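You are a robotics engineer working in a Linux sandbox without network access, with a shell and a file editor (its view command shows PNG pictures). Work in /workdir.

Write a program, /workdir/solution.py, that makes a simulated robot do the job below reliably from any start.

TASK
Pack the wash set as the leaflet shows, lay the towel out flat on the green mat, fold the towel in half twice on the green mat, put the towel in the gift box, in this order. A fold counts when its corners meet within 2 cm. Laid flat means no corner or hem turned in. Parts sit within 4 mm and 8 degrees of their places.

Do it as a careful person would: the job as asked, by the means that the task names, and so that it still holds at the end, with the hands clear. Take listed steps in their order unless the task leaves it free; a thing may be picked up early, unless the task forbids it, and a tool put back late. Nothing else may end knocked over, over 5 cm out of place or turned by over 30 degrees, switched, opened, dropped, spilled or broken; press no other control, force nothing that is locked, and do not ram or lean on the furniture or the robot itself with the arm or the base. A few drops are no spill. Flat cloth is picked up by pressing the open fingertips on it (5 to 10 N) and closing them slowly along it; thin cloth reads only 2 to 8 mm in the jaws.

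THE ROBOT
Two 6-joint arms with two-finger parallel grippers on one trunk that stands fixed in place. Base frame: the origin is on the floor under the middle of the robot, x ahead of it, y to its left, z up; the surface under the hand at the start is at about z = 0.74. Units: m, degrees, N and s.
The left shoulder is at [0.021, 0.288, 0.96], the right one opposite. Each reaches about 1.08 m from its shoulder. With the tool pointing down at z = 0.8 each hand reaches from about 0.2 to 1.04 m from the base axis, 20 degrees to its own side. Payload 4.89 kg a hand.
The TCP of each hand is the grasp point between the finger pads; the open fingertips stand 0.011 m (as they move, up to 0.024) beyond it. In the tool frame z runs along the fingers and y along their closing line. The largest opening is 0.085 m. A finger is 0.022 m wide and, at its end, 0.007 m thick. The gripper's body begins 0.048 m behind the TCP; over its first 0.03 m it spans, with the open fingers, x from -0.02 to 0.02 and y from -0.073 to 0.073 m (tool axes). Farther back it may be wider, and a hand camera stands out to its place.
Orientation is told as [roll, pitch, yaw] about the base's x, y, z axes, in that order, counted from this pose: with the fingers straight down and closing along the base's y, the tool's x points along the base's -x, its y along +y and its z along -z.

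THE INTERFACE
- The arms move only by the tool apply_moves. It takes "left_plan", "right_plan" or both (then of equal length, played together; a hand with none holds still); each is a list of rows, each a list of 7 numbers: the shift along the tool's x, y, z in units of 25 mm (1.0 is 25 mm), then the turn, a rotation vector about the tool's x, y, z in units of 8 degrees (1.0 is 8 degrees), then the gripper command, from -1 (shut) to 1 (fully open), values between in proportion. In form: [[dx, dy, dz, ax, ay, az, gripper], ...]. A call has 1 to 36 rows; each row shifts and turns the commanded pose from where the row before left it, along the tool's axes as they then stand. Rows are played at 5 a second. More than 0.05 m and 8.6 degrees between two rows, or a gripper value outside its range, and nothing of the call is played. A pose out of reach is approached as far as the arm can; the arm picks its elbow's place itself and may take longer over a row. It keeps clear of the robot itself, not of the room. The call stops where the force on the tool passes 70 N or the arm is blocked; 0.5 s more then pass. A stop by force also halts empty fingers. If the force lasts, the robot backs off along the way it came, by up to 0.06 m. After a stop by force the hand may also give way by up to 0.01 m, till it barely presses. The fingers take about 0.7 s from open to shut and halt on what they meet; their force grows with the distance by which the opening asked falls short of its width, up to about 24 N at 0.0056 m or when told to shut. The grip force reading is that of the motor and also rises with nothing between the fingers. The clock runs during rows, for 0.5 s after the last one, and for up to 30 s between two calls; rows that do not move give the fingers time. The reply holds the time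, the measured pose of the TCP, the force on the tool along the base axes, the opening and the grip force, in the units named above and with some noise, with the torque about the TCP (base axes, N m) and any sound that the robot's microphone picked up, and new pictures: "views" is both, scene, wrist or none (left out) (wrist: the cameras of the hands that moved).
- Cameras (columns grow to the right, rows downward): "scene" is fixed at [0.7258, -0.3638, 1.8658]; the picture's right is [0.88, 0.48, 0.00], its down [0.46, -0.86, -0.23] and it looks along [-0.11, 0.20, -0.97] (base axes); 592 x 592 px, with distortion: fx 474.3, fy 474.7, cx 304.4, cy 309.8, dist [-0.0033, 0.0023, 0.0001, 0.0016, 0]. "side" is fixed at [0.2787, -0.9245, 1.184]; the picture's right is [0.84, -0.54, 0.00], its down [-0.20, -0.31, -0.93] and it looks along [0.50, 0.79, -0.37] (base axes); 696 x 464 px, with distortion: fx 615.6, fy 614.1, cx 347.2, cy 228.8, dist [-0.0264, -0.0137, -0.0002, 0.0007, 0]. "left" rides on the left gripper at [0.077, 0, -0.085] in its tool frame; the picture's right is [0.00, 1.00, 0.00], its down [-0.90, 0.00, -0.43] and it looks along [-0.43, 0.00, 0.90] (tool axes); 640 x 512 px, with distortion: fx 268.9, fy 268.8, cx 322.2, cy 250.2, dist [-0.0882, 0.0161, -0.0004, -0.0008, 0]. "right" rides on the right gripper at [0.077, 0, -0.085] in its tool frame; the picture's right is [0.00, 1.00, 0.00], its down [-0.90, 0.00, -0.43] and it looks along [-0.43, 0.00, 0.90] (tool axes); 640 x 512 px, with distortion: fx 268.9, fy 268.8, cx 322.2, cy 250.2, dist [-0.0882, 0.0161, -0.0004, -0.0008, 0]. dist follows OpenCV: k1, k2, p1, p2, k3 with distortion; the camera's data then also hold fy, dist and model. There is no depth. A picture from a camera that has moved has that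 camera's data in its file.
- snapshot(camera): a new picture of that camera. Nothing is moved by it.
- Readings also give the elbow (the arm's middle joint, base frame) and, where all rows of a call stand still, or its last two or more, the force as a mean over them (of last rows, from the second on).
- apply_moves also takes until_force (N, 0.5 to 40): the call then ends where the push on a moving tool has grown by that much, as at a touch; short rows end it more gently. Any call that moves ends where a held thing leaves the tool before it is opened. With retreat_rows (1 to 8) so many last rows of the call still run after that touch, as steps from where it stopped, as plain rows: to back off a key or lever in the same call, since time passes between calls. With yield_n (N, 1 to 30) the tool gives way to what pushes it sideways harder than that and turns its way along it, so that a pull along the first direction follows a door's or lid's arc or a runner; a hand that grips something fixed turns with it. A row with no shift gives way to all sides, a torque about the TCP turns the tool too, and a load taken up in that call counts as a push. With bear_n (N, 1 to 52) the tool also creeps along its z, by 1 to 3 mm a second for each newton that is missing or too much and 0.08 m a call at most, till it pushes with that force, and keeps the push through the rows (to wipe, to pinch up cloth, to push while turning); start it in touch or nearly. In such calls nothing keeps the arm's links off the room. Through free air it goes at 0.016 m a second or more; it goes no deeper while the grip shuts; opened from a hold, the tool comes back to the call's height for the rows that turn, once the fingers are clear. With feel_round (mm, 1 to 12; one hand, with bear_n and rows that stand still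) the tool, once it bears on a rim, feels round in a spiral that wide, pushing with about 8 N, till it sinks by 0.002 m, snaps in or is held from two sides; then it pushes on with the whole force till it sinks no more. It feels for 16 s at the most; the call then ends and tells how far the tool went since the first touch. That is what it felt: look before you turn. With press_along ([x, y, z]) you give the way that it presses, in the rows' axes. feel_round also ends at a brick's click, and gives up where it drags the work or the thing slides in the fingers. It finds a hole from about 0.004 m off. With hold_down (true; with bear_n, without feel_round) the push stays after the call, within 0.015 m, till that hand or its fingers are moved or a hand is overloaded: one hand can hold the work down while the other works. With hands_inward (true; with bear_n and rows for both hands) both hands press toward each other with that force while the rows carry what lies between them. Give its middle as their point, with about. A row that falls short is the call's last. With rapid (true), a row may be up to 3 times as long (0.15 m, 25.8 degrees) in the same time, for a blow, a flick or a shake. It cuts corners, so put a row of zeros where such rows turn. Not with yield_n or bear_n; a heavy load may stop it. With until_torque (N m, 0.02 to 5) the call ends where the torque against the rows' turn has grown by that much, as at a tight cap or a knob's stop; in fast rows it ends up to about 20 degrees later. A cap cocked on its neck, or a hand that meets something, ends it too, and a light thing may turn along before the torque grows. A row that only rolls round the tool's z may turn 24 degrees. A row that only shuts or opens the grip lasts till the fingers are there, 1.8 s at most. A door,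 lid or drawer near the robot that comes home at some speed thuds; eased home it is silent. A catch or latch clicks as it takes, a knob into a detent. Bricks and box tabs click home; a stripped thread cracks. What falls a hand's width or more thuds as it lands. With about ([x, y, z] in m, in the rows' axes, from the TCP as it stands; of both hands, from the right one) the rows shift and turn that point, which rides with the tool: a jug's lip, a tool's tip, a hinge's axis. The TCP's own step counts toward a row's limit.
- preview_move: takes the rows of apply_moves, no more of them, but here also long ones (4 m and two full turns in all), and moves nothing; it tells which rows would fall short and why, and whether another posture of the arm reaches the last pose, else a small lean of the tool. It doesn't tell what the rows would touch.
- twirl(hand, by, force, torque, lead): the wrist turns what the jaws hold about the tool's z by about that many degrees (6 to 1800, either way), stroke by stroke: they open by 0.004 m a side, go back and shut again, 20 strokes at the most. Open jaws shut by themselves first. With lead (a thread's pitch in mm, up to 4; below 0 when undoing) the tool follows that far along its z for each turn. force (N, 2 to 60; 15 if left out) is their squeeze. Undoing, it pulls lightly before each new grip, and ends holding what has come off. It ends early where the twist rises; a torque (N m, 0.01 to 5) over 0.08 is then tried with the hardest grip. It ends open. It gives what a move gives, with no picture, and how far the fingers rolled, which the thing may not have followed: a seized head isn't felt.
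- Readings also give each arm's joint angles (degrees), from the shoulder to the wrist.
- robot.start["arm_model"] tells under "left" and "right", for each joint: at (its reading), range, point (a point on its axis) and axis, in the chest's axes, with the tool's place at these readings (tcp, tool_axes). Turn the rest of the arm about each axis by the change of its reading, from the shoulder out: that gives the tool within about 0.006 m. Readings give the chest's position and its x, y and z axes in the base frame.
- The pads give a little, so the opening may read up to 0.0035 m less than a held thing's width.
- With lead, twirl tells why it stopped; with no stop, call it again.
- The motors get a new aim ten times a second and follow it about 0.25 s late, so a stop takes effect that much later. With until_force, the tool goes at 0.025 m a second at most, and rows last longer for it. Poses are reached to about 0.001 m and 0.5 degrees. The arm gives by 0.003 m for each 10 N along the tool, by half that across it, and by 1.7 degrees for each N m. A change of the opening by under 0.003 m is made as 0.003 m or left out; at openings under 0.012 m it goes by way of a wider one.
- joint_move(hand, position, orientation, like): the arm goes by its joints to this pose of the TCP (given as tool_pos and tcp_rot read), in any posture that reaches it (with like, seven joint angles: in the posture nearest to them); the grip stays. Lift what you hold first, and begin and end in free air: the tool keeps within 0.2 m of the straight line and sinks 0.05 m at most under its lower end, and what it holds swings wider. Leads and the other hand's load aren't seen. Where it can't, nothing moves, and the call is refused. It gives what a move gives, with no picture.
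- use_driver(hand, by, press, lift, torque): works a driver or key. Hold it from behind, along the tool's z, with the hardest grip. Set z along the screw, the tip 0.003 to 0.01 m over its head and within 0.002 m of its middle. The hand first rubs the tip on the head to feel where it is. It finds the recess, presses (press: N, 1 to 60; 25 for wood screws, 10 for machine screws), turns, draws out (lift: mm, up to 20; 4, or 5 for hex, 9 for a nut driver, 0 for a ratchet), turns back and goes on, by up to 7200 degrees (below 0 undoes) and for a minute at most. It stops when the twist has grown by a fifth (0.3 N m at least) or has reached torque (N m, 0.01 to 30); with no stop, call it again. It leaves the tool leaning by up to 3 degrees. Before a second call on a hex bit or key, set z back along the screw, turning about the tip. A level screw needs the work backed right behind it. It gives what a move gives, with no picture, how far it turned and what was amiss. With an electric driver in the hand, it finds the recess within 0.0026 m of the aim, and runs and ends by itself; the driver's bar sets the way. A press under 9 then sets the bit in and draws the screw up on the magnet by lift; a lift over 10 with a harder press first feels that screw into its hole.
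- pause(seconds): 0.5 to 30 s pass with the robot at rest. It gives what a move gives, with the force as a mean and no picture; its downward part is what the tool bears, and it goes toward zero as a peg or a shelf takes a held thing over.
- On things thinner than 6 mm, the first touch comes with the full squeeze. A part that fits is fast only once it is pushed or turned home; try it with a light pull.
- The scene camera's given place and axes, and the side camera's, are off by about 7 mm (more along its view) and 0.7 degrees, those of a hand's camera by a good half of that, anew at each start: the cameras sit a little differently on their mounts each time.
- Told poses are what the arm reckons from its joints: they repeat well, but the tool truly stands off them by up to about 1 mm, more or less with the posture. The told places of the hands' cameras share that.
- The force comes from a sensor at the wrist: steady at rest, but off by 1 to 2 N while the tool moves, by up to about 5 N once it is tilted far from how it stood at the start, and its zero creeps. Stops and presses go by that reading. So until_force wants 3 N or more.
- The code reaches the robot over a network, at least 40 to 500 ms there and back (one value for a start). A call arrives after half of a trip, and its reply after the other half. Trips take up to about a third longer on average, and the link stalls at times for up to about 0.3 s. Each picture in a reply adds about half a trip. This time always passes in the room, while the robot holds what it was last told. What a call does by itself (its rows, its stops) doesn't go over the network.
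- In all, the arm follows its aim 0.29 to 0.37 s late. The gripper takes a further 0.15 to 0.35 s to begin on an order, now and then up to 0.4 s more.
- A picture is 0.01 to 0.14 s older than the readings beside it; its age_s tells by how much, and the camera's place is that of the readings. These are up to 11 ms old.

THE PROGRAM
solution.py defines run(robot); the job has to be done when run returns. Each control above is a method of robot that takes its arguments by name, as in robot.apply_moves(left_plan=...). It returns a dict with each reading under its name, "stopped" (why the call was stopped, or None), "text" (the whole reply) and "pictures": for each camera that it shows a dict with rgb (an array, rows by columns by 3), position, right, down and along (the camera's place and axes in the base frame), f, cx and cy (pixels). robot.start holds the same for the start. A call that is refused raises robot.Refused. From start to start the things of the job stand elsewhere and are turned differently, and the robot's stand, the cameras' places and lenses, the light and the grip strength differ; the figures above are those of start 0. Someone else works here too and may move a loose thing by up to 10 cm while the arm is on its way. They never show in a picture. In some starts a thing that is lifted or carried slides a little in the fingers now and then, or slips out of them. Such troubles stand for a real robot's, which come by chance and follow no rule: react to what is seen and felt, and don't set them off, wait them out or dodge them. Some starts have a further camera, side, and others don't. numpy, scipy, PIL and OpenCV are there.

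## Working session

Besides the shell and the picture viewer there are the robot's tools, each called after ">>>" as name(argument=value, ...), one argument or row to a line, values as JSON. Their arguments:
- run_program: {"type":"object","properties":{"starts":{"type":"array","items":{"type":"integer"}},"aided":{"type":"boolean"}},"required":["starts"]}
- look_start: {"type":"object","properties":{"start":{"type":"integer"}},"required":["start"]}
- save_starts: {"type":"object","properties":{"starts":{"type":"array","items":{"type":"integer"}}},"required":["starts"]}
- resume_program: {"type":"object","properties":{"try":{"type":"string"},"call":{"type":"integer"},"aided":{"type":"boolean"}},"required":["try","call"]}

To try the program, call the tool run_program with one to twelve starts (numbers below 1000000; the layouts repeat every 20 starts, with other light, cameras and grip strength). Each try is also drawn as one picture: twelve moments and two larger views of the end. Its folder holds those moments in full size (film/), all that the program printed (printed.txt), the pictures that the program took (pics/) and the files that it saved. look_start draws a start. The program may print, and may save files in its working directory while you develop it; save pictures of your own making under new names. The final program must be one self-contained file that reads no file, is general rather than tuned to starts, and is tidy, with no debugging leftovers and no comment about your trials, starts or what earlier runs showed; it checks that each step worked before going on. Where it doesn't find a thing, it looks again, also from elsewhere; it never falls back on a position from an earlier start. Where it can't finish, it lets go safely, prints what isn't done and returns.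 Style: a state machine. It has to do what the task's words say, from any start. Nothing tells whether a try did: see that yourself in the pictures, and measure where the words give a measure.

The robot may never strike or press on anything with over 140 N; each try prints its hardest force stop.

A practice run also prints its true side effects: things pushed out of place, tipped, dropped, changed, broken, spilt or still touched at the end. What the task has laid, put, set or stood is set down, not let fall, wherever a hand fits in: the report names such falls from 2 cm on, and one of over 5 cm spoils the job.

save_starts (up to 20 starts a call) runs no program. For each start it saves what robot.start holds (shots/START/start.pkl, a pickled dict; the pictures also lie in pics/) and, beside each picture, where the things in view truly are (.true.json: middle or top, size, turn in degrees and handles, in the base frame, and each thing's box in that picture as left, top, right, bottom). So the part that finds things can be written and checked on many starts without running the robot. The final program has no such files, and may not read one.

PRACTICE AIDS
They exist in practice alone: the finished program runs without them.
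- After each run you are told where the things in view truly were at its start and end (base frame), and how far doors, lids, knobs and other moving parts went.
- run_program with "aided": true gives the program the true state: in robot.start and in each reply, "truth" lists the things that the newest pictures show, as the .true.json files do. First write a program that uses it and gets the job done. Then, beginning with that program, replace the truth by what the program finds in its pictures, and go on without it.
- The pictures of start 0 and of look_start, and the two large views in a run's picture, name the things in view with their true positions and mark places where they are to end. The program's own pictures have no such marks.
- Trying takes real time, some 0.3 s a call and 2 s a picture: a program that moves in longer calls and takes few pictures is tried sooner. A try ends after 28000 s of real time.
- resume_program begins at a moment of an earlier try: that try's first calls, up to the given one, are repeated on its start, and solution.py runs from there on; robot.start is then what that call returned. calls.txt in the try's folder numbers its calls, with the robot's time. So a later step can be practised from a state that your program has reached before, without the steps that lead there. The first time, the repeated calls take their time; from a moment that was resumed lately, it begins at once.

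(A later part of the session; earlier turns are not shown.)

```bash
cd /workdir; wc -l src/*; cat src/g_towel.py
```

```text
  298 src/a_core.py
  132 src/b_marks.py
  169 src/c_items.py
  188 src/d_see.py
  137 src/e_cloth.py
  382 src/f_pack.py
  504 src/g_towel.py
 1810 total
# ---------------------------------------------------------------- the job: the towel

PINCH = 0.045             # opening at which a hem is pinched, and so the length that it rolls up
CLEAR = 0.002             # room between the fingertips and cloth that they pass over
LEAD = 0.043              # how far a pinched hem reaches beyond the fingertips once it is stroked out
ARC = ((0.06, 0.3), (0.25, 0.8), (0.5, 1.0), (0.72, 0.7), (0.88, 0.25), (1.0, 0.0))   # shares of way and height
MEET = 0.02               # how far apart the corners of a fold may lie
OVERHANG = 0.023          # how far the folded towel's open edge is slid over the table's edge


def poised(hand, xy, z, R, width=0.0, axis=None):
    """A target with the fingertips over xy, their lowest corner at height z.

    The hand leans away from the shoulder, if need be about a given axis, as far as its reach demands.
    """
    across = at_height(-left_of(unit(xy - SHOULDER[hand][:2])), 0.0)
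    axis = across if axis is None else axis * np.copysign(1, axis @ across)
    for lean in range(0, 51, 2):
        Q = turn(axis, lean) @ R
        drop = 0.011 * abs(Q[2, 0]) + (width / 2 + 0.007) * abs(Q[2, 1])
        p = tcp_for(at_height(xy, z + drop), Q, width)
        if within_reach(hand, p, Q, 0.797):
            break
    return p, Q, width


def scooping(place, x, z, tilt, width):
    """A target that leans along the x of a pose on the table, with the lower fingertip at (x, 0, z)."""
    R = turn(UP, place[2]) @ turn((0, -1, 0), tilt) @ tool(-90)
    gap = max(width, 0.012)
    return tcp_for(at_height(to_base(place, (x, 0)), z) + R[:, 1] * gap / 2, R, gap), R, width


def jaws_along(inward, yaw):
    """The yaw, near the given one, at which the jaws close along this direction."""
    return yaw + wrap(heading(inward) - 90 - yaw, 180)


@dataclass
class Hold:
    """A place on the cloth's edge and the way in which a hand takes it."""
    point: np.ndarray
    inward: np.ndarray
    yaw: float


class Job(Packer):
    """Spreads, folds and packs the towel once the wash set is in the box."""

    def __init__(self, robot):
        super().__init__(robot)
        self.mat = self.towel = None
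        self.crease = self.length = self.overhang = None
        self.lay_aim = np.array([-0.012, -0.002])
        self.flat = self.turned = self.boxed = self.doubted = False
        self.folded = self.spreads = self.refolds = 0
        self.apart = self.force_zero = 0.0

    def after_packing(self):
        self.arms.rise('right', 0.95)
        return self.find_mat

    def find_mat(self):
        """Looks at the mat from several sides, to learn both its place and the left camera's."""
        arms = self.arms
        count = self.attempt('find the mat', 4)
        spot = to_base(self.box, (-0.1 - 0.05 * (count % 2), 0.4 + 0.06 * count))
        arms.move(step(left=poised('left', spot, 1.04, tool(), OPEN), right=PARKED['right']))
        views = [arms.look('left')]
        rough, score = search_mark(views[0], MAT, spot + (0.05, 0), (0.36, 0.4))
        if score < 0.4:
            return self.find_mat
        for x, y, z, yaw in ((-0.1, -0.06, 0.93, 50), (-0.04, 0.06, 0.95, -60), (-0.03, 0.22, 1.02, 0)):
            arms.go('left', poised('left', to_base(rough, (x, y)), z, tool(yaw), OPEN))
            views.append(arms.look('left'))
        self.mat, mount, share = fit_mark(views, MAT, rough, (0.014, 0.008, 0.005, 0.003), calibrate=True)
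        if share < 0.5:
            return self.find_mat
        arms.mount['left'] = mount
        return self.judge_towel

    def look_at_towel(self, ahead):
        """Takes the towel's outline from above; looks from elsewhere if it isn't in the picture's middle."""
        arms = self.arms
        waiting = (at_height(to_base(self.mat, (-0.24, -0.36)), 1.0), tool(45), OPEN)
        aside = 0.05 - 0.04 * self.folded if self.towel else 0.26
        for other in (0.25, 0.0, 0.4, -0.1, 0.1, 0.0):
            lookout = poised('left', to_base(self.mat, (ahead, aside)), 1.04, tool(), OPEN)
            arms.move(step(left=lookout, right=waiting, speed=0.24))
            self.towel = find_towel(arms.look('left'), self.mat, self.cloth_top(), self.box)
            if self.towel:
                other = max(to_local(self.mat, self.towel.middle)[1], -0.1)
                if abs(other - aside) < 0.16:
                    return
            aside = other
        raise Failed('could not find the towel')

    def cloth_top(self):
        return MAT_TOP + LAYER * (2 ** self.folded - 0.5)

    def ground(self, xy):
        return MAT_TOP if within(to_local(self.mat, xy), (0, 0), MAT_HALF) else TABLE

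    def near_box(self, points, margin):
        return within(to_local(self.box, points), (0, 0), BOX_HALF + margin)

    def judge_towel(self):
        """Checks what the last step has made of the towel and chooses the next by its shape."""
        self.look_at_towel(-0.01 - 0.025 * self.folded)
        folds, local = self.towel.folds(), to_local(self.mat, self.towel.points)
        if self.near_box(self.towel.points, -0.02).any():
            return self.unfold
        if (local[:, 0] < TABLE_EDGE + 0.009).sum() > 25:
            return self.draw_back
        if folds == 0 and (abs(local) < MAT_HALF).all():
            self.flat, self.folded, self.spreads = True, 0, 0
            return self.fold_first
        if folds and folds <= self.folded:
            self.folded = folds
            if folds == 2:
                self.crease, self.length = self.towel.crease(self.turned)
            return self.draw_near if folds == 1 and local[:, 0].max() > 0.06 else self.check_fold
        if self.folded and folds != 0:
            return self.unfold
        self.flat, self.folded = False, 0
        if folds == 0:
            self.lay_aim = np.clip(self.lay_aim - 0.3 * to_local(self.mat, self.towel.middle), -0.02, 0.02)
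        hem = self.towel.near_hem()
        handy = hem and to_local(self.mat, hem[0])[1] < 0.0 and self.handy(self.near_holds(*hem))
        patience = 4 if self.towel.area > 0.85 * TOWEL ** 2 else 2
        return self.spread if handy and (self.spreads < patience or folds == 0) else self.drag

    def corners_meet(self, hand, indices, margin):
        """Looks closely at the towel's free corners. False if they lie too far apart and refolding is worth it."""
        arms, self.apart = self.arms, 0.0
        for corner in self.towel.corner_poses()[indices]:
            arms.go(hand, poised(hand, to_base(corner, (-0.008, -0.008)) + (0, 0.077), 0.87, tool(90), OPEN))
            seen = layer_corners(arms.look(hand), corner, self.cloth_top())
            self.apart = np.linalg.norm(seen[:, None] - seen, axis=-1).max(initial=self.apart)
        if self.apart < MEET - margin or self.refolds >= 4:
            return True
        self.refolds += 1
        return False

    def check_fold(self):
        if self.folded == 1:
            return self.fold_second if self.corners_meet('left', [1, 2], 0.003) else self.unfold
        return self.slide_out if self.corners_meet('left', [0 if self.turned else 1], 0.0025) else self.unfold

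    def hover(self, *legs, **targets):
        """Takes the hands to targets in free air and notes what their force sensors read there."""
        self.arms.move(*legs, step(**targets, speed=0.24), step(**targets, rows=3))
        self.force_zero = np.clip(self.arms.push(targets), -2.5, 2.5)

    def over(self, hand, hold, z):
        """The target with one finger over the cloth and the other, lower, just beside its edge."""
        inward = at_height(hold.inward, 0.0)
        rise = 0.003 * 2 ** self.folded + self.ground(hold.point + hold.inward * PINCH) - self.ground(hold.point)
        R = turn(np.cross(inward, UP), math.degrees(rise / PINCH)) @ tool(hold.yaw)
        return poised(hand, hold.point + hold.inward * (PINCH / 2 - 0.002), z, R, PINCH, inward)

    def handy(self, holds):
        """Whether the hands reach these holds and have room there beside the box."""
        targets = {hand: self.over(hand, hold, MAT_TOP + 0.07) for hand, hold in holds.items()}
        return all(within_reach(hand, p, R) and R[2, 2] < -0.85 and not self.near_box(holds[hand].point, 0.038)
                   for hand, (p, R, _) in targets.items())

    def pinch(self, holds):
        """Presses one finger on the cloth and lets the other sweep its edge up against it."""
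        arms = self.arms
        above, near = ({hand: self.over(hand, hold, MAT_TOP + z) for hand, hold in holds.items()}
                       for z in (0.07, 0.002 + 0.0035 * 2 ** self.folded))
        self.hover(**above)
        self.doubted = not self.doubted and not all(self.towel.agrees(arms.look(hand), hold.point, self.cloth_top())
                                                    for hand, hold in holds.items())
        if self.doubted or not arms.arrived(above):
            return False
        arms.move(step(**near, speed=0.1))
        return self.gather(holds)

    def gather(self, hands, press=7):
        """Shuts the jaws slowly while they press on the cloth; lifts them off if they got none."""
        arms = self.arms
        for _ in range(4):
            count = round(max(arms.gap(hand) for hand in hands) / 0.005) + 1
            plans = {}
            for hand in hands:
                widths = np.linspace(arms.gap(hand), min(arms.gap(hand), 0.013 * 2 ** (self.folded / 2)), count)
                plans[hand] = ([[0, 0, 0, 0, 0, 0, grip_command(widths[0])]] * 4
                               + [[0.004 * (-1) ** i, 0, 0, 0, 0, 0, grip_command(w)] for i, w in enumerate(widths[1:])]
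                               + [[0, 0, 0, 0, 0, 0, -1]] * 3)
                arms.opening[hand] = 0.0
            if arms.play(plans, bear_n=press + self.force_zero):
                break
        if self.has_cloth(hands):
            return True
        self.let_go(hands)
        return False

    def has_cloth(self, hands):
        return all(0.002 < self.arms.gap(hand) < 0.026 for hand in hands)

    def tips(self, hand):
        p, R = self.arms.pose(hand)
        return (p + R[:, 2] * tip_reach(self.arms.gap(hand)))[:2]

    def convey(self, *legs):
        """Moves with cloth in the jaws; False as soon as a hand has lost it."""
< truncated lines 248-283 >
...route = [(0.07, 0.0, 0.765, 0), (-0.035, -0.115, 0.76, -35), (-0.05, -0.13, 0.75, -35)]
            self.spreads = 0
            if to_local(self.mat, start)[1] < 0.0 or count > 1:
                path = [(start, 0.9, hold.yaw)]
                route = [(0.04, 0.15, 1.13, 0), (0.07, 0.28, 1.13, 0), (0.07, 0.17, 0.92, 0)] + route
            path += [(to_base(self.mat, (x, y)), z, yaw) for x, y, z, yaw in route]
            self.arms.go('left', *[poised('left', xy, z, tool(yaw)) for xy, z, yaw in path], speed=0.15)
            self.let_go(['left'])
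        return self.judge_towel

    def near_holds(self, right, left):
        """Holds for both hands at the ends of a hem that faces the robot."""
        along = unit(left - right)
        inward = -left_of(along)
        return {hand: Hold(self.towel.edge(end - SIDE[hand] * 0.015 * along, inward), inward,
                           jaws_along(inward, -90 * SIDE[hand])) for hand, end in (('right', right), ('left', left))}

    def spread(self):
        """Lets the towel hang by a hem and draws it flat over the table's edge."""
        count = self.attempt('lay the towel flat', 40)
        holds = self.near_holds(*self.towel.near_hem())
        pinched = self.pinch(holds)
        self.spreads += not self.doubted
        if not pinched:
            return self.judge_towel
        start = {hand: self.tips(hand) for hand in HANDS}
        span = np.linalg.norm(start['left'] - start['right'])
        right = self.lay_aim[1] - (span / 2 if count else TOWEL / 2 - 0.017)
        last = self.lay_aim[0] + TOWEL / 2 - LEAD

        def ends(x):
            return {hand: (to_base(self.mat, (x, right + span * (hand == 'left'))), self.mat[2] - 90 * SIDE[hand])
                    for hand in HANDS}

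        def leg(x, z, **pace):
            return step(**{hand: poised(hand, xy, z, tool(yaw)) for hand, (xy, yaw) in ends(x).items()}, **pace)
        lift = step(**{hand: poised(hand, start[hand], 0.8, tool(holds[hand].yaw)) for hand in HANDS}, speed=0.12)
        landing = (leg(last - 0.03, 0.757, speed=0.12), leg(last, MAT_TOP + LAYER + CLEAR, speed=0.08))
        if not self.convey(lift, leg(-0.16, 0.98), leg(TABLE_EDGE - 0.07, 1.0), leg(TABLE_EDGE - 0.06, 0.88, speed=0.15),
                           leg(TABLE_EDGE + 0.02, 0.81, speed=0.15), leg(-0.05, 0.775, speed=0.15), *landing):
            self.arms.move(*landing)
        self.stroke_out(ends(last), direction(self.mat[2]), 1)
        return self.judge_towel

    def fold_over(self, holds, goals, outward, height):
        """Carries the pinched edge in an arc to the opposite edge and strokes it out there.

        If a hand loses the cloth on the way, the edge is laid back where it was.
        """
        arms, layers = self.arms, 2 ** (self.folded + 1)
        start = {hand: self.tips(hand) for hand in holds}
        yaws = {hand: jaws_along(outward, hold.yaw) for hand, hold in holds.items()}

        def leg(share, rise):
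            return step(**{hand: poised(hand, start[hand] + share * (goals[hand] - start[hand]),
                                        MAT_TOP + layers * LAYER + CLEAR + rise * height,
                                        tool(hold.yaw + share * (yaws[hand] - hold.yaw)))
                           for hand, hold in holds.items()}, speed=0.12)
        carried = self.convey(*[leg(*station) for station in ARC[:4]])
        if carried and layers == 2:
            # The thicker the pinch, the more hem is rolled up in it.
            goals = {hand: xy - outward * np.clip(4.2 * (arms.gap(hand) - 0.0048), -0.008, 0.008)
                     for hand, xy in goals.items()}
        if carried and self.convey(*[leg(*station) for station in ARC[4:]]):
            self.stroke_out({hand: (goals[hand], yaws[hand]) for hand in holds}, outward, layers)
            self.folded += 1
        else:
            arms.move(leg(0.25, 0.6), leg(0, 0))
            self.stroke_out({hand: (start[hand], hold.yaw) for hand, hold in holds.items()}, -outward, layers // 2)

    def fold_first(self):
        """Folds the near hem onto the far one with both hands."""
        self.attempt('fold the towel', 12)
        near_right, far_right, far_left, near_left = self.towel.corners()
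        holds = self.near_holds(near_right, near_left)
        if self.pinch(holds):
            along = unit(far_left - far_right)
            outward = -left_of(along)
            half = np.linalg.norm(self.tips('left') - self.tips('right')) / 2
            goals = {hand: (far_left + far_right) / 2 + (SIDE[hand] * half - 0.005) * along
                     - (LEAD + 0.007 * (hand == 'left')) * outward for hand in HANDS}
            self.fold_over(holds, goals, outward, 0.08)
        return self.judge_towel

    def draw_near(self):
        """Slides the halved towel toward the robot with both hands, so that they can work on it upright."""
        self.attempt('slide the towel nearer', 12)
        arms = self.arms
        near_right, _, _, near_left = self.towel.corners()
        along = unit(near_left - near_right)
        spots = {hand: (near_right + near_left) / 2 + 0.1 * SIDE[hand] * along - 0.035 * left_of(along) for hand in HANDS}
        self.hover(**{hand: poised(hand, spots[hand], 0.82, tool()) for hand in HANDS})
        arms.move(step(**{hand: poised(hand, spots[hand], MAT_TOP + 2 * LAYER + CLEAR, tool()) for hand in HANDS},
                       speed=0.1))
        rest, plans = [0, 0, 0, 0, 0, 0, -1], {}
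        for hand in HANDS:
            way = at_height(to_base(self.mat, (-0.115, 0.1 * SIDE[hand])) - spots[hand], 0.0) @ arms.aim[hand][1]
            plans[hand] = [rest] * 5 + [[*(way / 12 / 0.025), 0, 0, 0, -1]] * 12 + [rest]
        arms.play(plans, bear_n=3.5 + self.force_zero)
        arms.move(step(**{hand: (arms.aim[hand][0] + 0.07 * UP, None, None) for hand in HANDS}, speed=0.12))
        return self.judge_towel

    def fold_second(self):
        """Folds the left end onto the right one with the left hand."""
        self.attempt('fold the towel again', 12)
        near_right, far_right, far_left, near_left = self.towel.corners()
        outward = unit(far_right + near_right - far_left - near_left)
        point = self.towel.edge(far_left + 0.05 * unit(near_left - far_left), outward)
        holds = {'left': Hold(point, outward, jaws_along(outward, 0))}
        self.turned = False
        if self.pinch(holds):
            opposite = self.towel.edge(far_right + 0.046 * unit(near_right - far_right), -outward)
            self.fold_over(holds, {'left': opposite - (LEAD + 0.004) * outward}, outward, 0.06)
        return self.judge_towel

    def slide(self, goal, spin=0.0):
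        """Presses the open left hand on the towel's middle and slides that to the goal, turning it on the way."""
        arms, middle, width = self.arms, self.towel.middle, 0.075
        yaw = self.mat[2] - spin
        self.hover(left=poised('left', middle, 0.82, tool(yaw), width))
        arms.go('left', poised('left', middle, MAT_TOP + 4 * LAYER + CLEAR, tool(yaw), width), speed=0.08)
        rest = (None, None, None)
        arms.move(step(left=rest, rows=12),
                  step(left=(at_height(goal, arms.aim['left'][0][2]), tool(self.mat[2]), None), speed=0.05,
                       rows=round(abs(spin) / 6.5) + 1), step(left=rest), bear_n=5 + self.force_zero)
        arms.shift('left', 0.06 * UP, speed=0.1)

    def draw_back(self):
        """Slides a towel that hangs over the table's edge back onto the mat."""
        self.attempt('get the towel back on the mat', 5)
        self.slide(self.towel.middle + 0.09 * direction(self.mat[2]))
        return self.judge_towel

    def slide_out(self):
        """Turns the folded towel's open edge to the robot and slides it a little over the table's edge."""
        if self.attempt('slide the towel to the edge of the table', 20) % 7 == 6:
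            return self.unfold
        goal = np.array([*to_base(self.mat, (TABLE_EDGE - OVERHANG + self.length, -0.07)), self.mat[2]])
        self.slide(to_base(goal, to_local(self.crease, self.towel.middle)), 1.04 * wrap(goal[2] - self.crease[2]))
        self.turned = True
        return self.check_overhang

    def check_overhang(self):
        self.look_at_towel(-0.11)
        width = self.towel.sides()[1]
        self.crease, on_table = self.towel.crease(self.turned)
        if not (0.4 < width / TOWEL < 0.57 and self.towel.area > 0.88 * width * on_table):
            return self.judge_towel
        self.overhang = TABLE_EDGE - to_local(self.mat, to_base(self.crease, (-self.length, 0)))[0]
        if abs(self.overhang - OVERHANG) > 0.009 or abs(wrap(self.crease[2] - self.mat[2])) > 10:
            return self.slide_out
        return self.take_packet

    def take_packet(self):
        """Takes the overhanging edge by its faces, with one finger from below, and lifts the towel."""
        arms = self.arms
        count = self.attempt('take the folded towel', 12)
        edge = np.array([*to_base(self.crease, (self.overhang - self.length - 0.006, 0)), self.crease[2]])
        slant = 47 - count % 5
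        below = scooping(edge, -0.034, 0.711, slant, OPEN)
        arms.move(step(left=PARKED['left'], right=scooping(edge, -0.034, 0.85, 45, OPEN), speed=0.24))
        arms.go('right', below, speed=0.15)
        if arms.arrived({'right': below}):
            arms.go('right', scooping(edge, 0, 0.711, slant, OPEN), speed=0.025, until_force=6)
            arms.move(step(right=scooping(edge, 0, MAT_TOP + CLEAR, 40, OPEN), speed=0.03),
                      *[step(right=scooping(edge, 0, MAT_TOP + CLEAR, 40, width), rows=4)
                        for width in (0.06, 0.035, 0.012, 0.0)])
            lift = [step(right=scooping(edge, x, z, tilt, 0.0), speed=0.1)
                    for x, z, tilt in ((0.015, 0.785, 40), (0.05, 0.83, 45), (0.095, 0.875, 45), (0.105, 0.935, 45))]
            if self.has_cloth(['right']) and self.convey(*lift):
                return self.lay_packet
            arms.grip('right', OPEN)
        arms.shift('right', -0.03 * arms.aim['right'][1][:, 2], 0.14 * UP, speed=0.1)
        return self.check_overhang

    def lay_packet(self):
        """Checks where the box is and lays the packet on its floor, creased edge first."""
        arms = self.arms
        count, before = self.attempt('reach the gift box with the towel', 20), self.box
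        bed = np.array([*to_base(self.box, (self.overhang + 0.006 - self.length / 2, 0.063)), self.box[2]])

        def leg(x, z, width=0.0, **pace):
            return step(right=scooping(bed, x, z, 45, width), **pace)
        if not self.convey(leg(0.03, 0.935 + 0.03 * (count % 2), speed=0.12), leg(0.03, 0.935 + 0.03 * (count % 2))):
            return self.judge_towel
        hanging = arms.pose('right')[0] + list(itertools.product((-0.03, 0.04), (-0.08, 0.08), (0.01, -0.15)))
        seen = self.track_box(arms.look('right'), [hanging])
        if np.linalg.norm(self.box[:2] - before[:2]) > 0.008 or not seen and count < 2:
            return self.lay_packet
        self.convey(*[leg(x, z, speed=0.08)
                      for x, z in ((0.1, 0.93), (0.1, 0.873), (0.068, 0.828), (0.031, 0.792), (0, 0.777))])
        arms.move(leg(0, 0.777, 0.05, rows=5), leg(0, 0.777, 0.05, rows=3), leg(-0.035, 0.812, 0.05, speed=0.04),
                  leg(-0.045, 0.87, 0.05, speed=0.12))
        return self.check_packet

    def check_packet(self):
        arms = self.arms
        for x in (-0.01, -0.06, 0.03):
            arms.go('right', poised('right', to_base(self.box, (x, 0.07)), 0.98, tool(), OPEN))
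            towel = find_towel(arms.look('right'), self.mat, self.cloth_top(), self.box)
            if towel and towel.folds() == 2 and within(to_local(self.box, towel.points), (0, 0), BOX_HALF).all():
                self.towel = towel
                self.boxed = self.corners_meet('right', [0], 0.001)
                return self.withdraw if self.boxed else self.unfold
        return self.judge_towel

    def unfold(self):
        """Starts afresh with a towel that is badly folded or placed: lifts it by its top layer onto the mat."""
        arms = self.arms
        count = self.attempt('get the towel open again', 18)
        self.flat, self.folded, self.spreads = False, 0, 0
        spots = grid_round(self.towel.middle, (0.1, 0.1), 0.01).reshape(-1, 2)
        free = ~self.near_box(spots, 0.04) | within(to_local(self.box, spots), (0, 0.08), (0.05, 0.05))
        spot = max(spots[free], key=self.towel.depth, default=self.towel.middle)
        hand = 'right' if to_local(self.mat, spot)[1] < -0.1 else 'left'
        R, width = tool(self.box[2] + 90 * SIDE[hand]), 0.036 + 0.005 * (count % 3)
        self.hover(step(**{other: PARKED[other] for other in HANDS if other != hand}),
                   step(**{hand: poised(hand, spot, 0.92, R, width)}), **{hand: poised(hand, spot, 0.82, R, width)})
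        arms.go(hand, poised(hand, spot, MAT_TOP, R, width), speed=0.025, until_force=3)
        if self.gather([hand], 4):
            path = [(spot, 1.1)] + [(to_base(self.mat, (x, y)), z) for x, y, z in
                                    ((-0.06, -0.02, 1.1), (-0.06, -0.02, 0.95), (-0.09, 0.12, 0.775))]
            arms.go(hand, *[poised(hand, xy, z, R) for xy, z in path], speed=0.15)
            self.let_go([hand])
        arms.rise(hand, 0.95)
        return self.judge_towel

    def withdraw(self):
        for hand in HANDS:
            self.arms.rise(hand, 0.95)
        self.arms.move(step(**PARKED))

    def give_up(self, reason):
        """Sets down whatever a hand holds, clears the hands away and tells what is left to do."""
        arms = self.arms
        left = [f'pack the {name}' for name in ITEMS if name not in self.packed]
        left += [what for what, done in (('lay the towel flat', self.flat), ('fold the towel twice', self.folded == 2),
                                         ('put the towel in the gift box', self.boxed)) if not done]
        print(f'Stopped: {reason}. Not done: {", ".join(left) or "clear the hands away"}.')
        try:
            for hand in HANDS:
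                if 0.002 < arms.gap(hand) and arms.opening[hand] < arms.gap(hand) - 0.002:
                    arms.go(hand, (at_height(arms.aim[hand][0], TABLE + 0.035), None, None), speed=0.025, until_force=4)
                    arms.grip(hand, min(arms.gap(hand) + 0.02, OPEN))
            self.withdraw()
        except arms.robot.Refused as refusal:
            print(f'The hands could not be cleared away: {refusal}')


def run(robot):
    job = Job(robot)
    state = job.find_box
    try:
        while state:
            state = state()
    except (Failed, robot.Refused) as reason:
        job.give_up(reason)
    else:
        print('The wash set and the folded towel are in the gift box.')
        if job.apart > MEET:
            print(f"Not done: bring the towel's corners together; they lie {job.apart * 1000:.0f} mm apart.")
```

```bash
cd /workdir; sed -n 178,225p src/g_towel.py; cat src/e_cloth.py
```

```text
        arms.move(step(**near, speed=0.1))
        return self.gather(holds)

    def gather(self, hands, press=7):
        """Shuts the jaws slowly while they press on the cloth; lifts them off if they got none."""
        arms = self.arms
        for _ in range(4):
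            count = round(max(arms.gap(hand) for hand in hands) / 0.005) + 1
            plans = {}
            for hand in hands:
                widths = np.linspace(arms.gap(hand), min(arms.gap(hand), 0.013 * 2 ** (self.folded / 2)), count)
                plans[hand] = ([[0, 0, 0, 0, 0, 0, grip_command(widths[0])]] * 4
                               + [[0.004 * (-1) ** i, 0, 0, 0, 0, 0, grip_command(w)] for i, w in enumerate(widths[1:])]
                               + [[0, 0, 0, 0, 0, 0, -1]] * 3)
                arms.opening[hand] = 0.0
            if arms.play(plans, bear_n=press + self.force_zero):
                break
        if self.has_cloth(hands):
            return True
        self.let_go(hands)
        return False

    def has_cloth(self, hands):
        return all(0.002 < self.arms.gap(hand) < 0.026 for hand in hands)

    def tips(self, hand):
        p, R = self.arms.pose(hand)
        return (p + R[:, 2] * tip_reach(self.arms.gap(hand)))[:2]

    def convey(self, *legs):
        """Moves with cloth in the jaws; False as soon as a hand has lost it."""
        hands = [hand for hand in HANDS if legs[0][hand]]
        self.arms.move(*legs)
        return not self.arms.reading['stopped'] and self.has_cloth(hands)

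    def let_go(self, hands):
        arms = self.arms
        opened = {hand: (arms.aim[hand][0] + 0.001 * UP, None, PINCH) for hand in hands}
        arms.move(step(**opened), step(**opened, rows=3),
                  step(**{hand: (arms.aim[hand][0] + 0.07 * UP, None, None) for hand in hands}, speed=0.1))

    def stroke_out(self, ends, outward, layers):
        """Opens the jaws on a hem that is rolled back over the cloth, and strokes it out flat."""
        z, width = MAT_TOP + layers * LAYER + CLEAR, 0.024 * layers ** 0.3

        def leg(way, lift, **pace):
            return step(**{hand: poised(hand, xy + way * outward, z + lift, tool(yaw), width)
                           for hand, (xy, yaw) in ends.items()}, **pace)
# ---------------------------------------------------------------- seeing the towel

TOWEL = 0.30
LAYER = 0.006
TABLE_EDGE = -0.22        # the table's near edge, counted from the mat's middle


class Outline:
    """The towel's outline from above: points 2 mm apart, anticlockwise."""

    def __init__(self, points):
        points = gaussian_filter1d(points, 1.5, axis=0, mode='wrap')
        area = cv2.contourArea(points.astype(np.float32), True)
        ring = np.vstack([points, points[:1]])[::1 if area > 0 else -1]
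        run = np.concatenate([[0], np.cumsum(np.linalg.norm(np.diff(ring, axis=0), axis=1))])
        self.points = np.stack([np.interp(np.arange(0, run[-1], 0.002), run, column) for column in ring.T], axis=1)
        self.area = abs(area)
        moments = cv2.moments(self.points.astype(np.float32) * 1000)
        self.middle = np.array([moments['m10'], moments['m01']]) / moments['m00'] / 1000

    def vertices(self, span=7):
        """Index and turning angle of each outward corner."""
        before = self.points - np.roll(self.points, span, axis=0)
        after = np.roll(before, -span, axis=0)
        angle = wrap(np.degrees(np.arctan2(*after.T[::-1]) - np.arctan2(*before.T[::-1])))
        peaks = (angle > 25) & (angle >= maximum_filter1d(angle, 2 * span + 1, mode='wrap'))
        return [(i, angle[i]) for i in np.flatnonzero(peaks)]

    def inward(self, i, span=15):
        """The direction that halves the corner at this index."""
        legs = self.points[[i - span, (i + span) % len(self.points)]] - self.points[i]
        return unit(unit(legs[0]) + unit(legs[1]))

    def near_hem(self):
        """Right and left end of the best straight stretch that faces the robot, or None."""
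        best = (0.06, None)
        for (i, _), (k, _) in itertools.permutations(self.vertices(), 2):
            stretch = np.roll(self.points, -i, axis=0)[:(k - i) % len(self.points) + 1]
            left, right = stretch[0], stretch[-1]
            length, skew = np.linalg.norm(left - right), abs(wrap(heading(left - right) - 90))
            bow = abs((stretch - right) @ left_of(unit(left - right))).max()
            score = length - 4 * max(bow - 0.007, 0) - skew / 400
            if 0.17 < length < 1.05 * TOWEL and skew < 55 and score > best[0]:
                best = (score, (right, left))
        return best[1]

    def edge(self, point, inward):
        """Where a finger that comes along `inward` toward this point meets the cloth."""
        offsets = self.points - point
        lane = (abs(offsets @ left_of(inward)) < 0.01) & (np.linalg.norm(offsets, axis=1) < 0.06)
        return point + inward * (offsets[lane] @ inward).min(initial=0.06)

    def corner_poses(self):
        """Near right, far right, far left and near left corner of a rectangle; x and y of each point off it."""
        yaws = wrap(cv2.minAreaRect(self.points.astype(np.float32) * 1000)[2], 90) + np.array([-180, -90, 0, 90])
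        return np.array([[*self.points[(self.points @ direction(yaw + 45)).argmax()], yaw] for yaw in yaws])

    def corners(self):
        return self.corner_poses()[:, :2]

    def sides(self):
        """Lengths of the right, far, left and near side."""
        corners = self.corners()
        return np.linalg.norm(np.roll(corners, -1, axis=0) - corners, axis=1)

    def folds(self):
        """0, 1 or 2 for the shape of a flat, a halved or a quartered towel; None for any other."""
        sides = self.sides() / TOWEL
        if self.area < 0.9 * (sides[0] + sides[2]) * (sides[1] + sides[3]) / 4 * TOWEL ** 2:
            return None
        whole, half = sides > 0.943, (sides > 0.4) & (sides < 0.57)
        if whole.all() and self.area > 0.94 * TOWEL ** 2:
            return 0
        if half[::2].all() and whole[1::2].all():
            return 1
        return 2 if half.all() else None

    def crease(self, ahead):
        """Pose of the middle of the far or else the left side, facing outward, and the length behind it."""
        first, second, third, fourth = np.roll(self.corners(), 0 if ahead else -1, axis=0)
        way = (second + third - first - fourth) / 2
        return np.array([*(second + third) / 2, heading(unit(way) - left_of(unit(third - second)))]), np.linalg.norm(way)

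    def depth(self, point):
        """How far inside the outline a point lies."""
        return cv2.pointPolygonTest(self.points.astype(np.float32), tuple(point), True)

    def agrees(self, view, point, z):
        """Whether this view shows the cloth round a point where the outline has it."""
        grid = grid_round(point, (0.036, 0.036), 0.002)
        depth = np.apply_along_axis(self.depth, -1, grid)
        telling = (abs(depth) > 0.008) & view.shows(view.project(at_height(grid, z)))
        return (telling & ((depth > 0) != cloth_mask(view, grid, z))).sum() <= 0.1 * telling.sum()


def cloth_mask(view, grid, z):
    """Which points of a level grid are yellower than the table."""
    rgb = view.plan(cv2.GaussianBlur(view.rgb.astype(np.float32), (0, 0), 0.6), grid, z)
    red, blue = np.moveaxis(chroma(rgb), -1, 0)
    warm = (red > -0.02) & (rgb[..., 0] > 40) & (view.plan(view.hidden, grid, z) == 0)
    yellow = -red - blue
    wood = np.percentile(yellow[warm], 20) if warm.any() else 0.0
    return warm & (yellow > min(wood + 0.25, 0.55))


def layer_corners(view, corner, z):
    """The corners of the single layers near a corner of the outline: where two steps into shade meet."""
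    grid = to_base(corner, grid_round((-0.008, -0.008), (0.04, 0.04), 0.0005))
    shade = np.log(view.plan(view.rgb[..., 0].astype(np.float32), grid, z) + 8)
    legs = []
    for axis in (0, 1):
        fall = -gaussian_filter(shade, 0.9, order=(1 - axis, axis))
        ridge = maximum_filter1d(fall * (fall >= maximum_filter1d(fall, 3, axis)), 5, axis)
        legs.append(np.maximum(np.roll(minimum_filter1d(ridge, 7, 1 - axis), 6, 1 - axis), 0))
    patches = cv2.connectedComponents(cloth_mask(view, grid, z).astype(np.uint8))[1]
    cloth = patches == np.bincount(patches[patches > 0], minlength=1).argmax()
    shown = view.shows(view.project(at_height(grid, z)))
    telling = maximum_filter(cloth, 13) & minimum_filter(shown, 25, mode='constant') & (np.minimum(*legs) > 0.023)
    merit = gaussian_filter(np.sqrt(legs[0] * legs[1]) * telling, 1)
    outermost = grid[cloth][np.argwhere(cloth).sum(axis=1).argmax()]
    return np.vstack([outermost, grid[(merit > 0.0115) & (merit >= maximum_filter(merit, 7))]])


def find_towel(view, mat, z, box):
    """The outline of the largest yellow patch on the table, taken to lie at height z, or None."""
    view.hide(body_of(ITEMS['soap'], seat(box, 'soap')), 2)
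    grid = to_base(mat, grid_round((0.055, 0.03), (0.27, 0.54), 0.001))
    mask = cloth_mask(view, grid, z).astype(np.uint8)
    disc = cv2.getStructuringElement(cv2.MORPH_ELLIPSE, (5, 5))
    mask = cv2.morphologyEx(cv2.morphologyEx(mask, cv2.MORPH_OPEN, disc), cv2.MORPH_CLOSE, disc)
    contours, _ = cv2.findContours(mask, cv2.RETR_EXTERNAL, cv2.CHAIN_APPROX_NONE)
    largest = max(contours, key=cv2.contourArea, default=None)
    if largest is None or cv2.contourArea(largest) < 8000:
        return None
    return Outline(grid[largest[:, 0, 1], largest[:, 0, 0]])
```

```bash
cd /workdir; cat dev/cy.py; cat dev/full.py; cat dev/dbg.py; cat dev/cyc.py dev/v8.py; ls runs | tail -14; wc -l runs/027_start114/log.txt
```

```text
"""per-cycle towel summary: cy.py RUN [P keys]; montage of last looks -> v/a.png ; seq mode: cy.py RUN seq S"""
from lib import *
mm=lambda a:' '.join('%d,%d'%tuple(x) for x in np.round(np.array(a).reshape(-1,2)*1000))
def tile(m,p,mat,c,half,res,lab):
    v=mview(m,p); g=to_base(mat,grid_round(c,half,res))[::-1,::-1]; im=np.ascontiguousarray(v.plan(v.rgb,g,0.752))
    for q in m['truth'].get('towel',{}).get('own_corners',[]): cv2.circle(im,tuple(int(round(x)) for x in ((np.add(c,half)-to_local(mat,np.array(q)))/res)[::-1]),2,(255,0,0))
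    return label(im,lab)
def looks(r):
    return [(m,p) for m,p in load(r) if m['tag'].startswith('T') and ':' not in m['tag'] and m['camera']!='scene' and m['reading'][m['camera']+'_tool_pos'][2]>.97 and m['tag']!='Tlay_packet']
def cycles(r):
    L=looks(r); out=[]; log=open(f'/workdir/runs/{r}/log.txt').read().split('\n'); par=None; PP=[]
    for l in log:
        if l.startswith('PARAM'): par=eval(l[6:])
        if l.startswith('  look '): PP.append(par)
    idx={p:i for i,(m,p) in enumerate(load(r))}
    for i,(m,p) in enumerate(L):
        if 'towel' not in m['truth']: continue
        t=m['tag'][1:]
        if t=='fold_first':
            C=np.array(L[i-1][0]['truth']['towel']['own_corners']); k=np.argsort(C[:,1]); order=[*sorted(k[:2],key=lambda i:-C[i,0]),*sorted(k[2:],key=lambda i:C[i,0])]
            out.append(dict(P=PP[idx[p]],s=int(r.split('start')[1]),flat=C[order],flat_l=L[i-1]))
        if out and t in('fold_first','fold_second','check_overhang','check_packet') and not(t=='check_packet' and t in out[-1]):
            out[-1][t]=np.array(m['truth']['towel']['own_corners'])[order]; out[-1][t+'_l']=(m,p)
    return out
spread=lambda C,n=2:np.linalg.norm(C[:,None,:n]-C[None,:,:n],axis=-1).max()*1000
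if __name__=='__main__':
  rows=[]
  if sys.argv[2:3]==['seq']:
    s=int(sys.argv[3]); mat=np.array([*truth(s%20)['green mat_top']['top'][:2],0])
    for i,(m,p) in enumerate(looks(f'{sys.argv[1]}_start{s}')[3:]): rows.append(tile(m,p,mat,(0,0.02),(.25,.36),.003,f'{i} {m["tag"][1:]}'))
    save('a',grid(rows[int((sys.argv[4:] or [0])[0]):][:56],8)); sys.exit()
  for r in sorted(runs_of(sys.argv[1]),key=lambda r:int(r.split('start')[1])):
    s=int(r.split('start')[1]); mat=np.array([*truth(s%20)['green mat_top']['top'][:2],0])
    for c in cycles(r):
        C=c['fold_first'][:,:2]; line=f'{s:2d} R {mm(C[1]-C[0])} L {mm(C[2]-C[3])}'
        if 'fold_second' in c: C=c['fold_second'][:,:2]; line+=f' |F2 {mm(C[1:]-C[0])} ={spread(C):.0f}'; rows.append(tile(*c['fold_second_l'],mat,(-.06,-.07),(.12,.12),.0015,f'{s} F2'))
        if 'check_packet' in c:
            C=c['check_packet']; line+=f' |box {mm(to_local(np.array([0,0,-90]),C[1:]-C[0]))} ={spread(C):.0f}/{spread(C,3):.0f} at {mm(c["check_packet_l"][0]["truth"]["towel"]["centre"][:2]-mat[:2]-(.055,-.323))}'
            rows.append(tile(*c['check_packet_l'],mat,(.055,-.323),(.12,.12),.0015,f'{s} {spread(C):.0f}'))
        print(line,' '.join(f'{k}={c["P"][k]}' for k in sys.argv[2:]))
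  save('a',grid(rows,12))
for _n in ('fit_mark','search_mark','plan_grasp'): spy(globals(),_n)
spy(Finder,'standing'); spy(Outline,'agrees'); spy(Outline,'folds'); spy(Packer,'track_box')
_rf=Finder.refine
def _rf2(s,pose,reach):
    r=_rf(s,pose,reach)
    if TAG[0].split()[0] in('approach','check_seat'): log('    refine',s.item.bands[0][2],(r[0][0]-pose[0])*1000,r[1])
    return r
Finder.refine=_rf2
_fi=fit_item
def fit_item(*a,**k):
    r=_fi(*a,**k)
    if TAG[0].startswith('carry'): log('    held',np.round(r[0][0]*1000,1),np.round(rotation_vector(r[0][1]),1),r[1])
    return r
_ft=find_towel
def find_towel(*a):
    o=_ft(*a)
    if o: log('    outline',round(o.area/0.09,3),o.sides(),o.corners())
    return o
_pn=Job.pinch
def _pn2(s,holds,*a):
    r=_pn(s,holds,*a); log('    PINCH',r,[s.arms.gap(h) for h in holds]); return r
Job.pinch=_pn2
_tagged(Job,'corners_meet','corner')
_lc=layer_corners
def layer_corners(view,corner,z):
    log('    CORNER',_N[0],corner,z); return _lc(view,corner,z)
_cm=Job.corners_meet
def _cm2(s,*a):
    r=_cm(s,*a); log('    MEET',TAG[0],s.folded,r,round(s.apart*1000,1)); return r
Job.corners_meet=_cm2
def run(robot):
    j=Job(_Spy(robot)); state=j.find_box; seq=[]; last=''
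    if 'variant' in globals(): P.update(variant()); log('PARAM',P)
    try:
        if 'begin' in globals(): state=begin(j,robot)
        while state:
            n=state.__name__
            if n!='judge_towel': last=n
            TAG[0]='T'+last if len(j.packed)==7 or j.mat is not None else n+' '+str(j.name)
            log('STATE',n,j.name); seq.append(n); state=state()
    except (Failed,robot.Refused) as e: j.give_up(e)
    from collections import Counter
    usual=dict(find_box=1,calibrate=1,survey=1,choose_item=8,approach=7,take=7,carry=7,insert=7,release=7,check_seat=7)
    print(' '.join(f'{k}*{v}' for k,v in Counter(seq).items() if v!=usual.get(k,1) and k!='judge_towel'))
import time as _time, pickle as _pickle
_LOG=open('log.txt','w'); _T0=_time.time(); _print=print
def log(*a):
    _LOG.write(' '.join(str(np.round(x,4).tolist()) if isinstance(x,(np.ndarray,float)) else str(x) for x in a)+'\n'); _LOG.flush()
def print(*a):
    log('PRINT',*a); _print(*a)
_play=Arms.play
def _play2(s,plans,**o):
    import sys
    f=sys._getframe(1)
    while f.f_code.co_name in ('move','go','grip','shift','rise'): f=f.f_back
    r=_play(s,plans,**o); L=s.reading
    log(f"  [{f.f_code.co_name}] t={L['t']:.1f}/{_time.time()-_T0:.0f}",*[f"{h[0]} p={L[h+'_tool_pos']} r={L[h+'_tcp_rot']} F={L[h+'_force']} gap={L[h+'_finger_gap']} gf={L[h+'_grip_force']}" for h in plans],(L['stopped'] or '')[:170])
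    _TXT.write(L['text']+'\n=====\n'); _TXT.flush()
    return r
def _tagged(owner,name,tag):
    f=getattr(owner,name)
    def g(*a,**k):
        t=TAG[0]; TAG[0]=t+':'+tag
        try: return f(*a,**k)
        finally: TAG[0]=t
    setattr(owner,name,g)
_TXT=open('texts.txt','w')
Arms.play=_play2
_look=Arms.look; _N=[0]; TRUTH={}; _META=[]
class _Spy:
    def __init__(s,r): s.r=r; s.start=r.start
    def __getattr__(s,k): return getattr(s.r,k)
    def snapshot(s,camera):
        rep=s.r.snapshot(camera=camera); T=rep.get('truth',[]); T=T['things'] if isinstance(T,dict) else T
        for t in T: TRUTH[t['name']+('_top' if 'top' in t else '')]=t
        if 'towel' in [t['name'] for t in T] and TAG[0].startswith('T'): log('   towel',TRUTH['towel']['own_corners'],TRUTH['towel']['lies_open'])
        return rep
def _look2(s,camera):
    v=_look(s,camera); _N[0]+=1
    _META.append(dict(tag=TAG[0],camera=camera,mount=s.mount.get(camera,np.zeros(6)),truth=dict(TRUTH),reading={k:v for k,v in s.reading.items() if k not in('pictures','text','truth','arm_model')}))
    _pickle.dump(_META,open('meta.pkl','wb'))
    log('  look',_N[0],camera,TAG[0])
    return v
Arms.look=_look2
def _fmt(r):
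    if isinstance(r,tuple): return '('+','.join(_fmt(x) for x in r)+')'
    if isinstance(r,np.ndarray):
        if r.shape==(3,3): return 'R'+str(np.round(rotation_vector(r),1).tolist())
        return str(np.round(r,4).tolist()) if r.size<13 else f'arr{r.shape}'
    if isinstance(r,(float,np.floating)): return f'{r:.3f}'
    return str(r)[:150]
def spy(owner,name):
    f=owner[name] if isinstance(owner,dict) else getattr(owner,name)
    def g(*a,**k):
        r=f(*a,**k); log('   ',name,_fmt(r)); return r
    if isinstance(owner,dict): owner[name]=g
    else: setattr(owner,name,g)
TAG=['']
TN={'mug':'tooth mug','shampoo':'shampoo bottle','shower gel':'shower gel bottle','toothpaste':'toothpaste tube','toothbrush':'travel toothbrush','soap':'guest soap','floss':'floss pack'}
_cp=Job.check_packet; _CY=[0]
def check_packet(s):
    r=_cp(s)
    if s.boxed and _CY[0]<CYCLES-1:
        _CY[0]+=1; s.boxed=False; s.tries={}; P.update(variant()); log('PARAM',P); return s.judge_towel
    return r
Job.check_packet=check_packet
P={}
CYCLES=2
def variant(): return {}
026_start98
026_start99
027_start105
027_start107
027_start108
027_start109
027_start110
027_start111
027_start113
027_start114
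027_start115
027_start116
027_start117
027_start126
1629 runs/027_start114/log.txt
```

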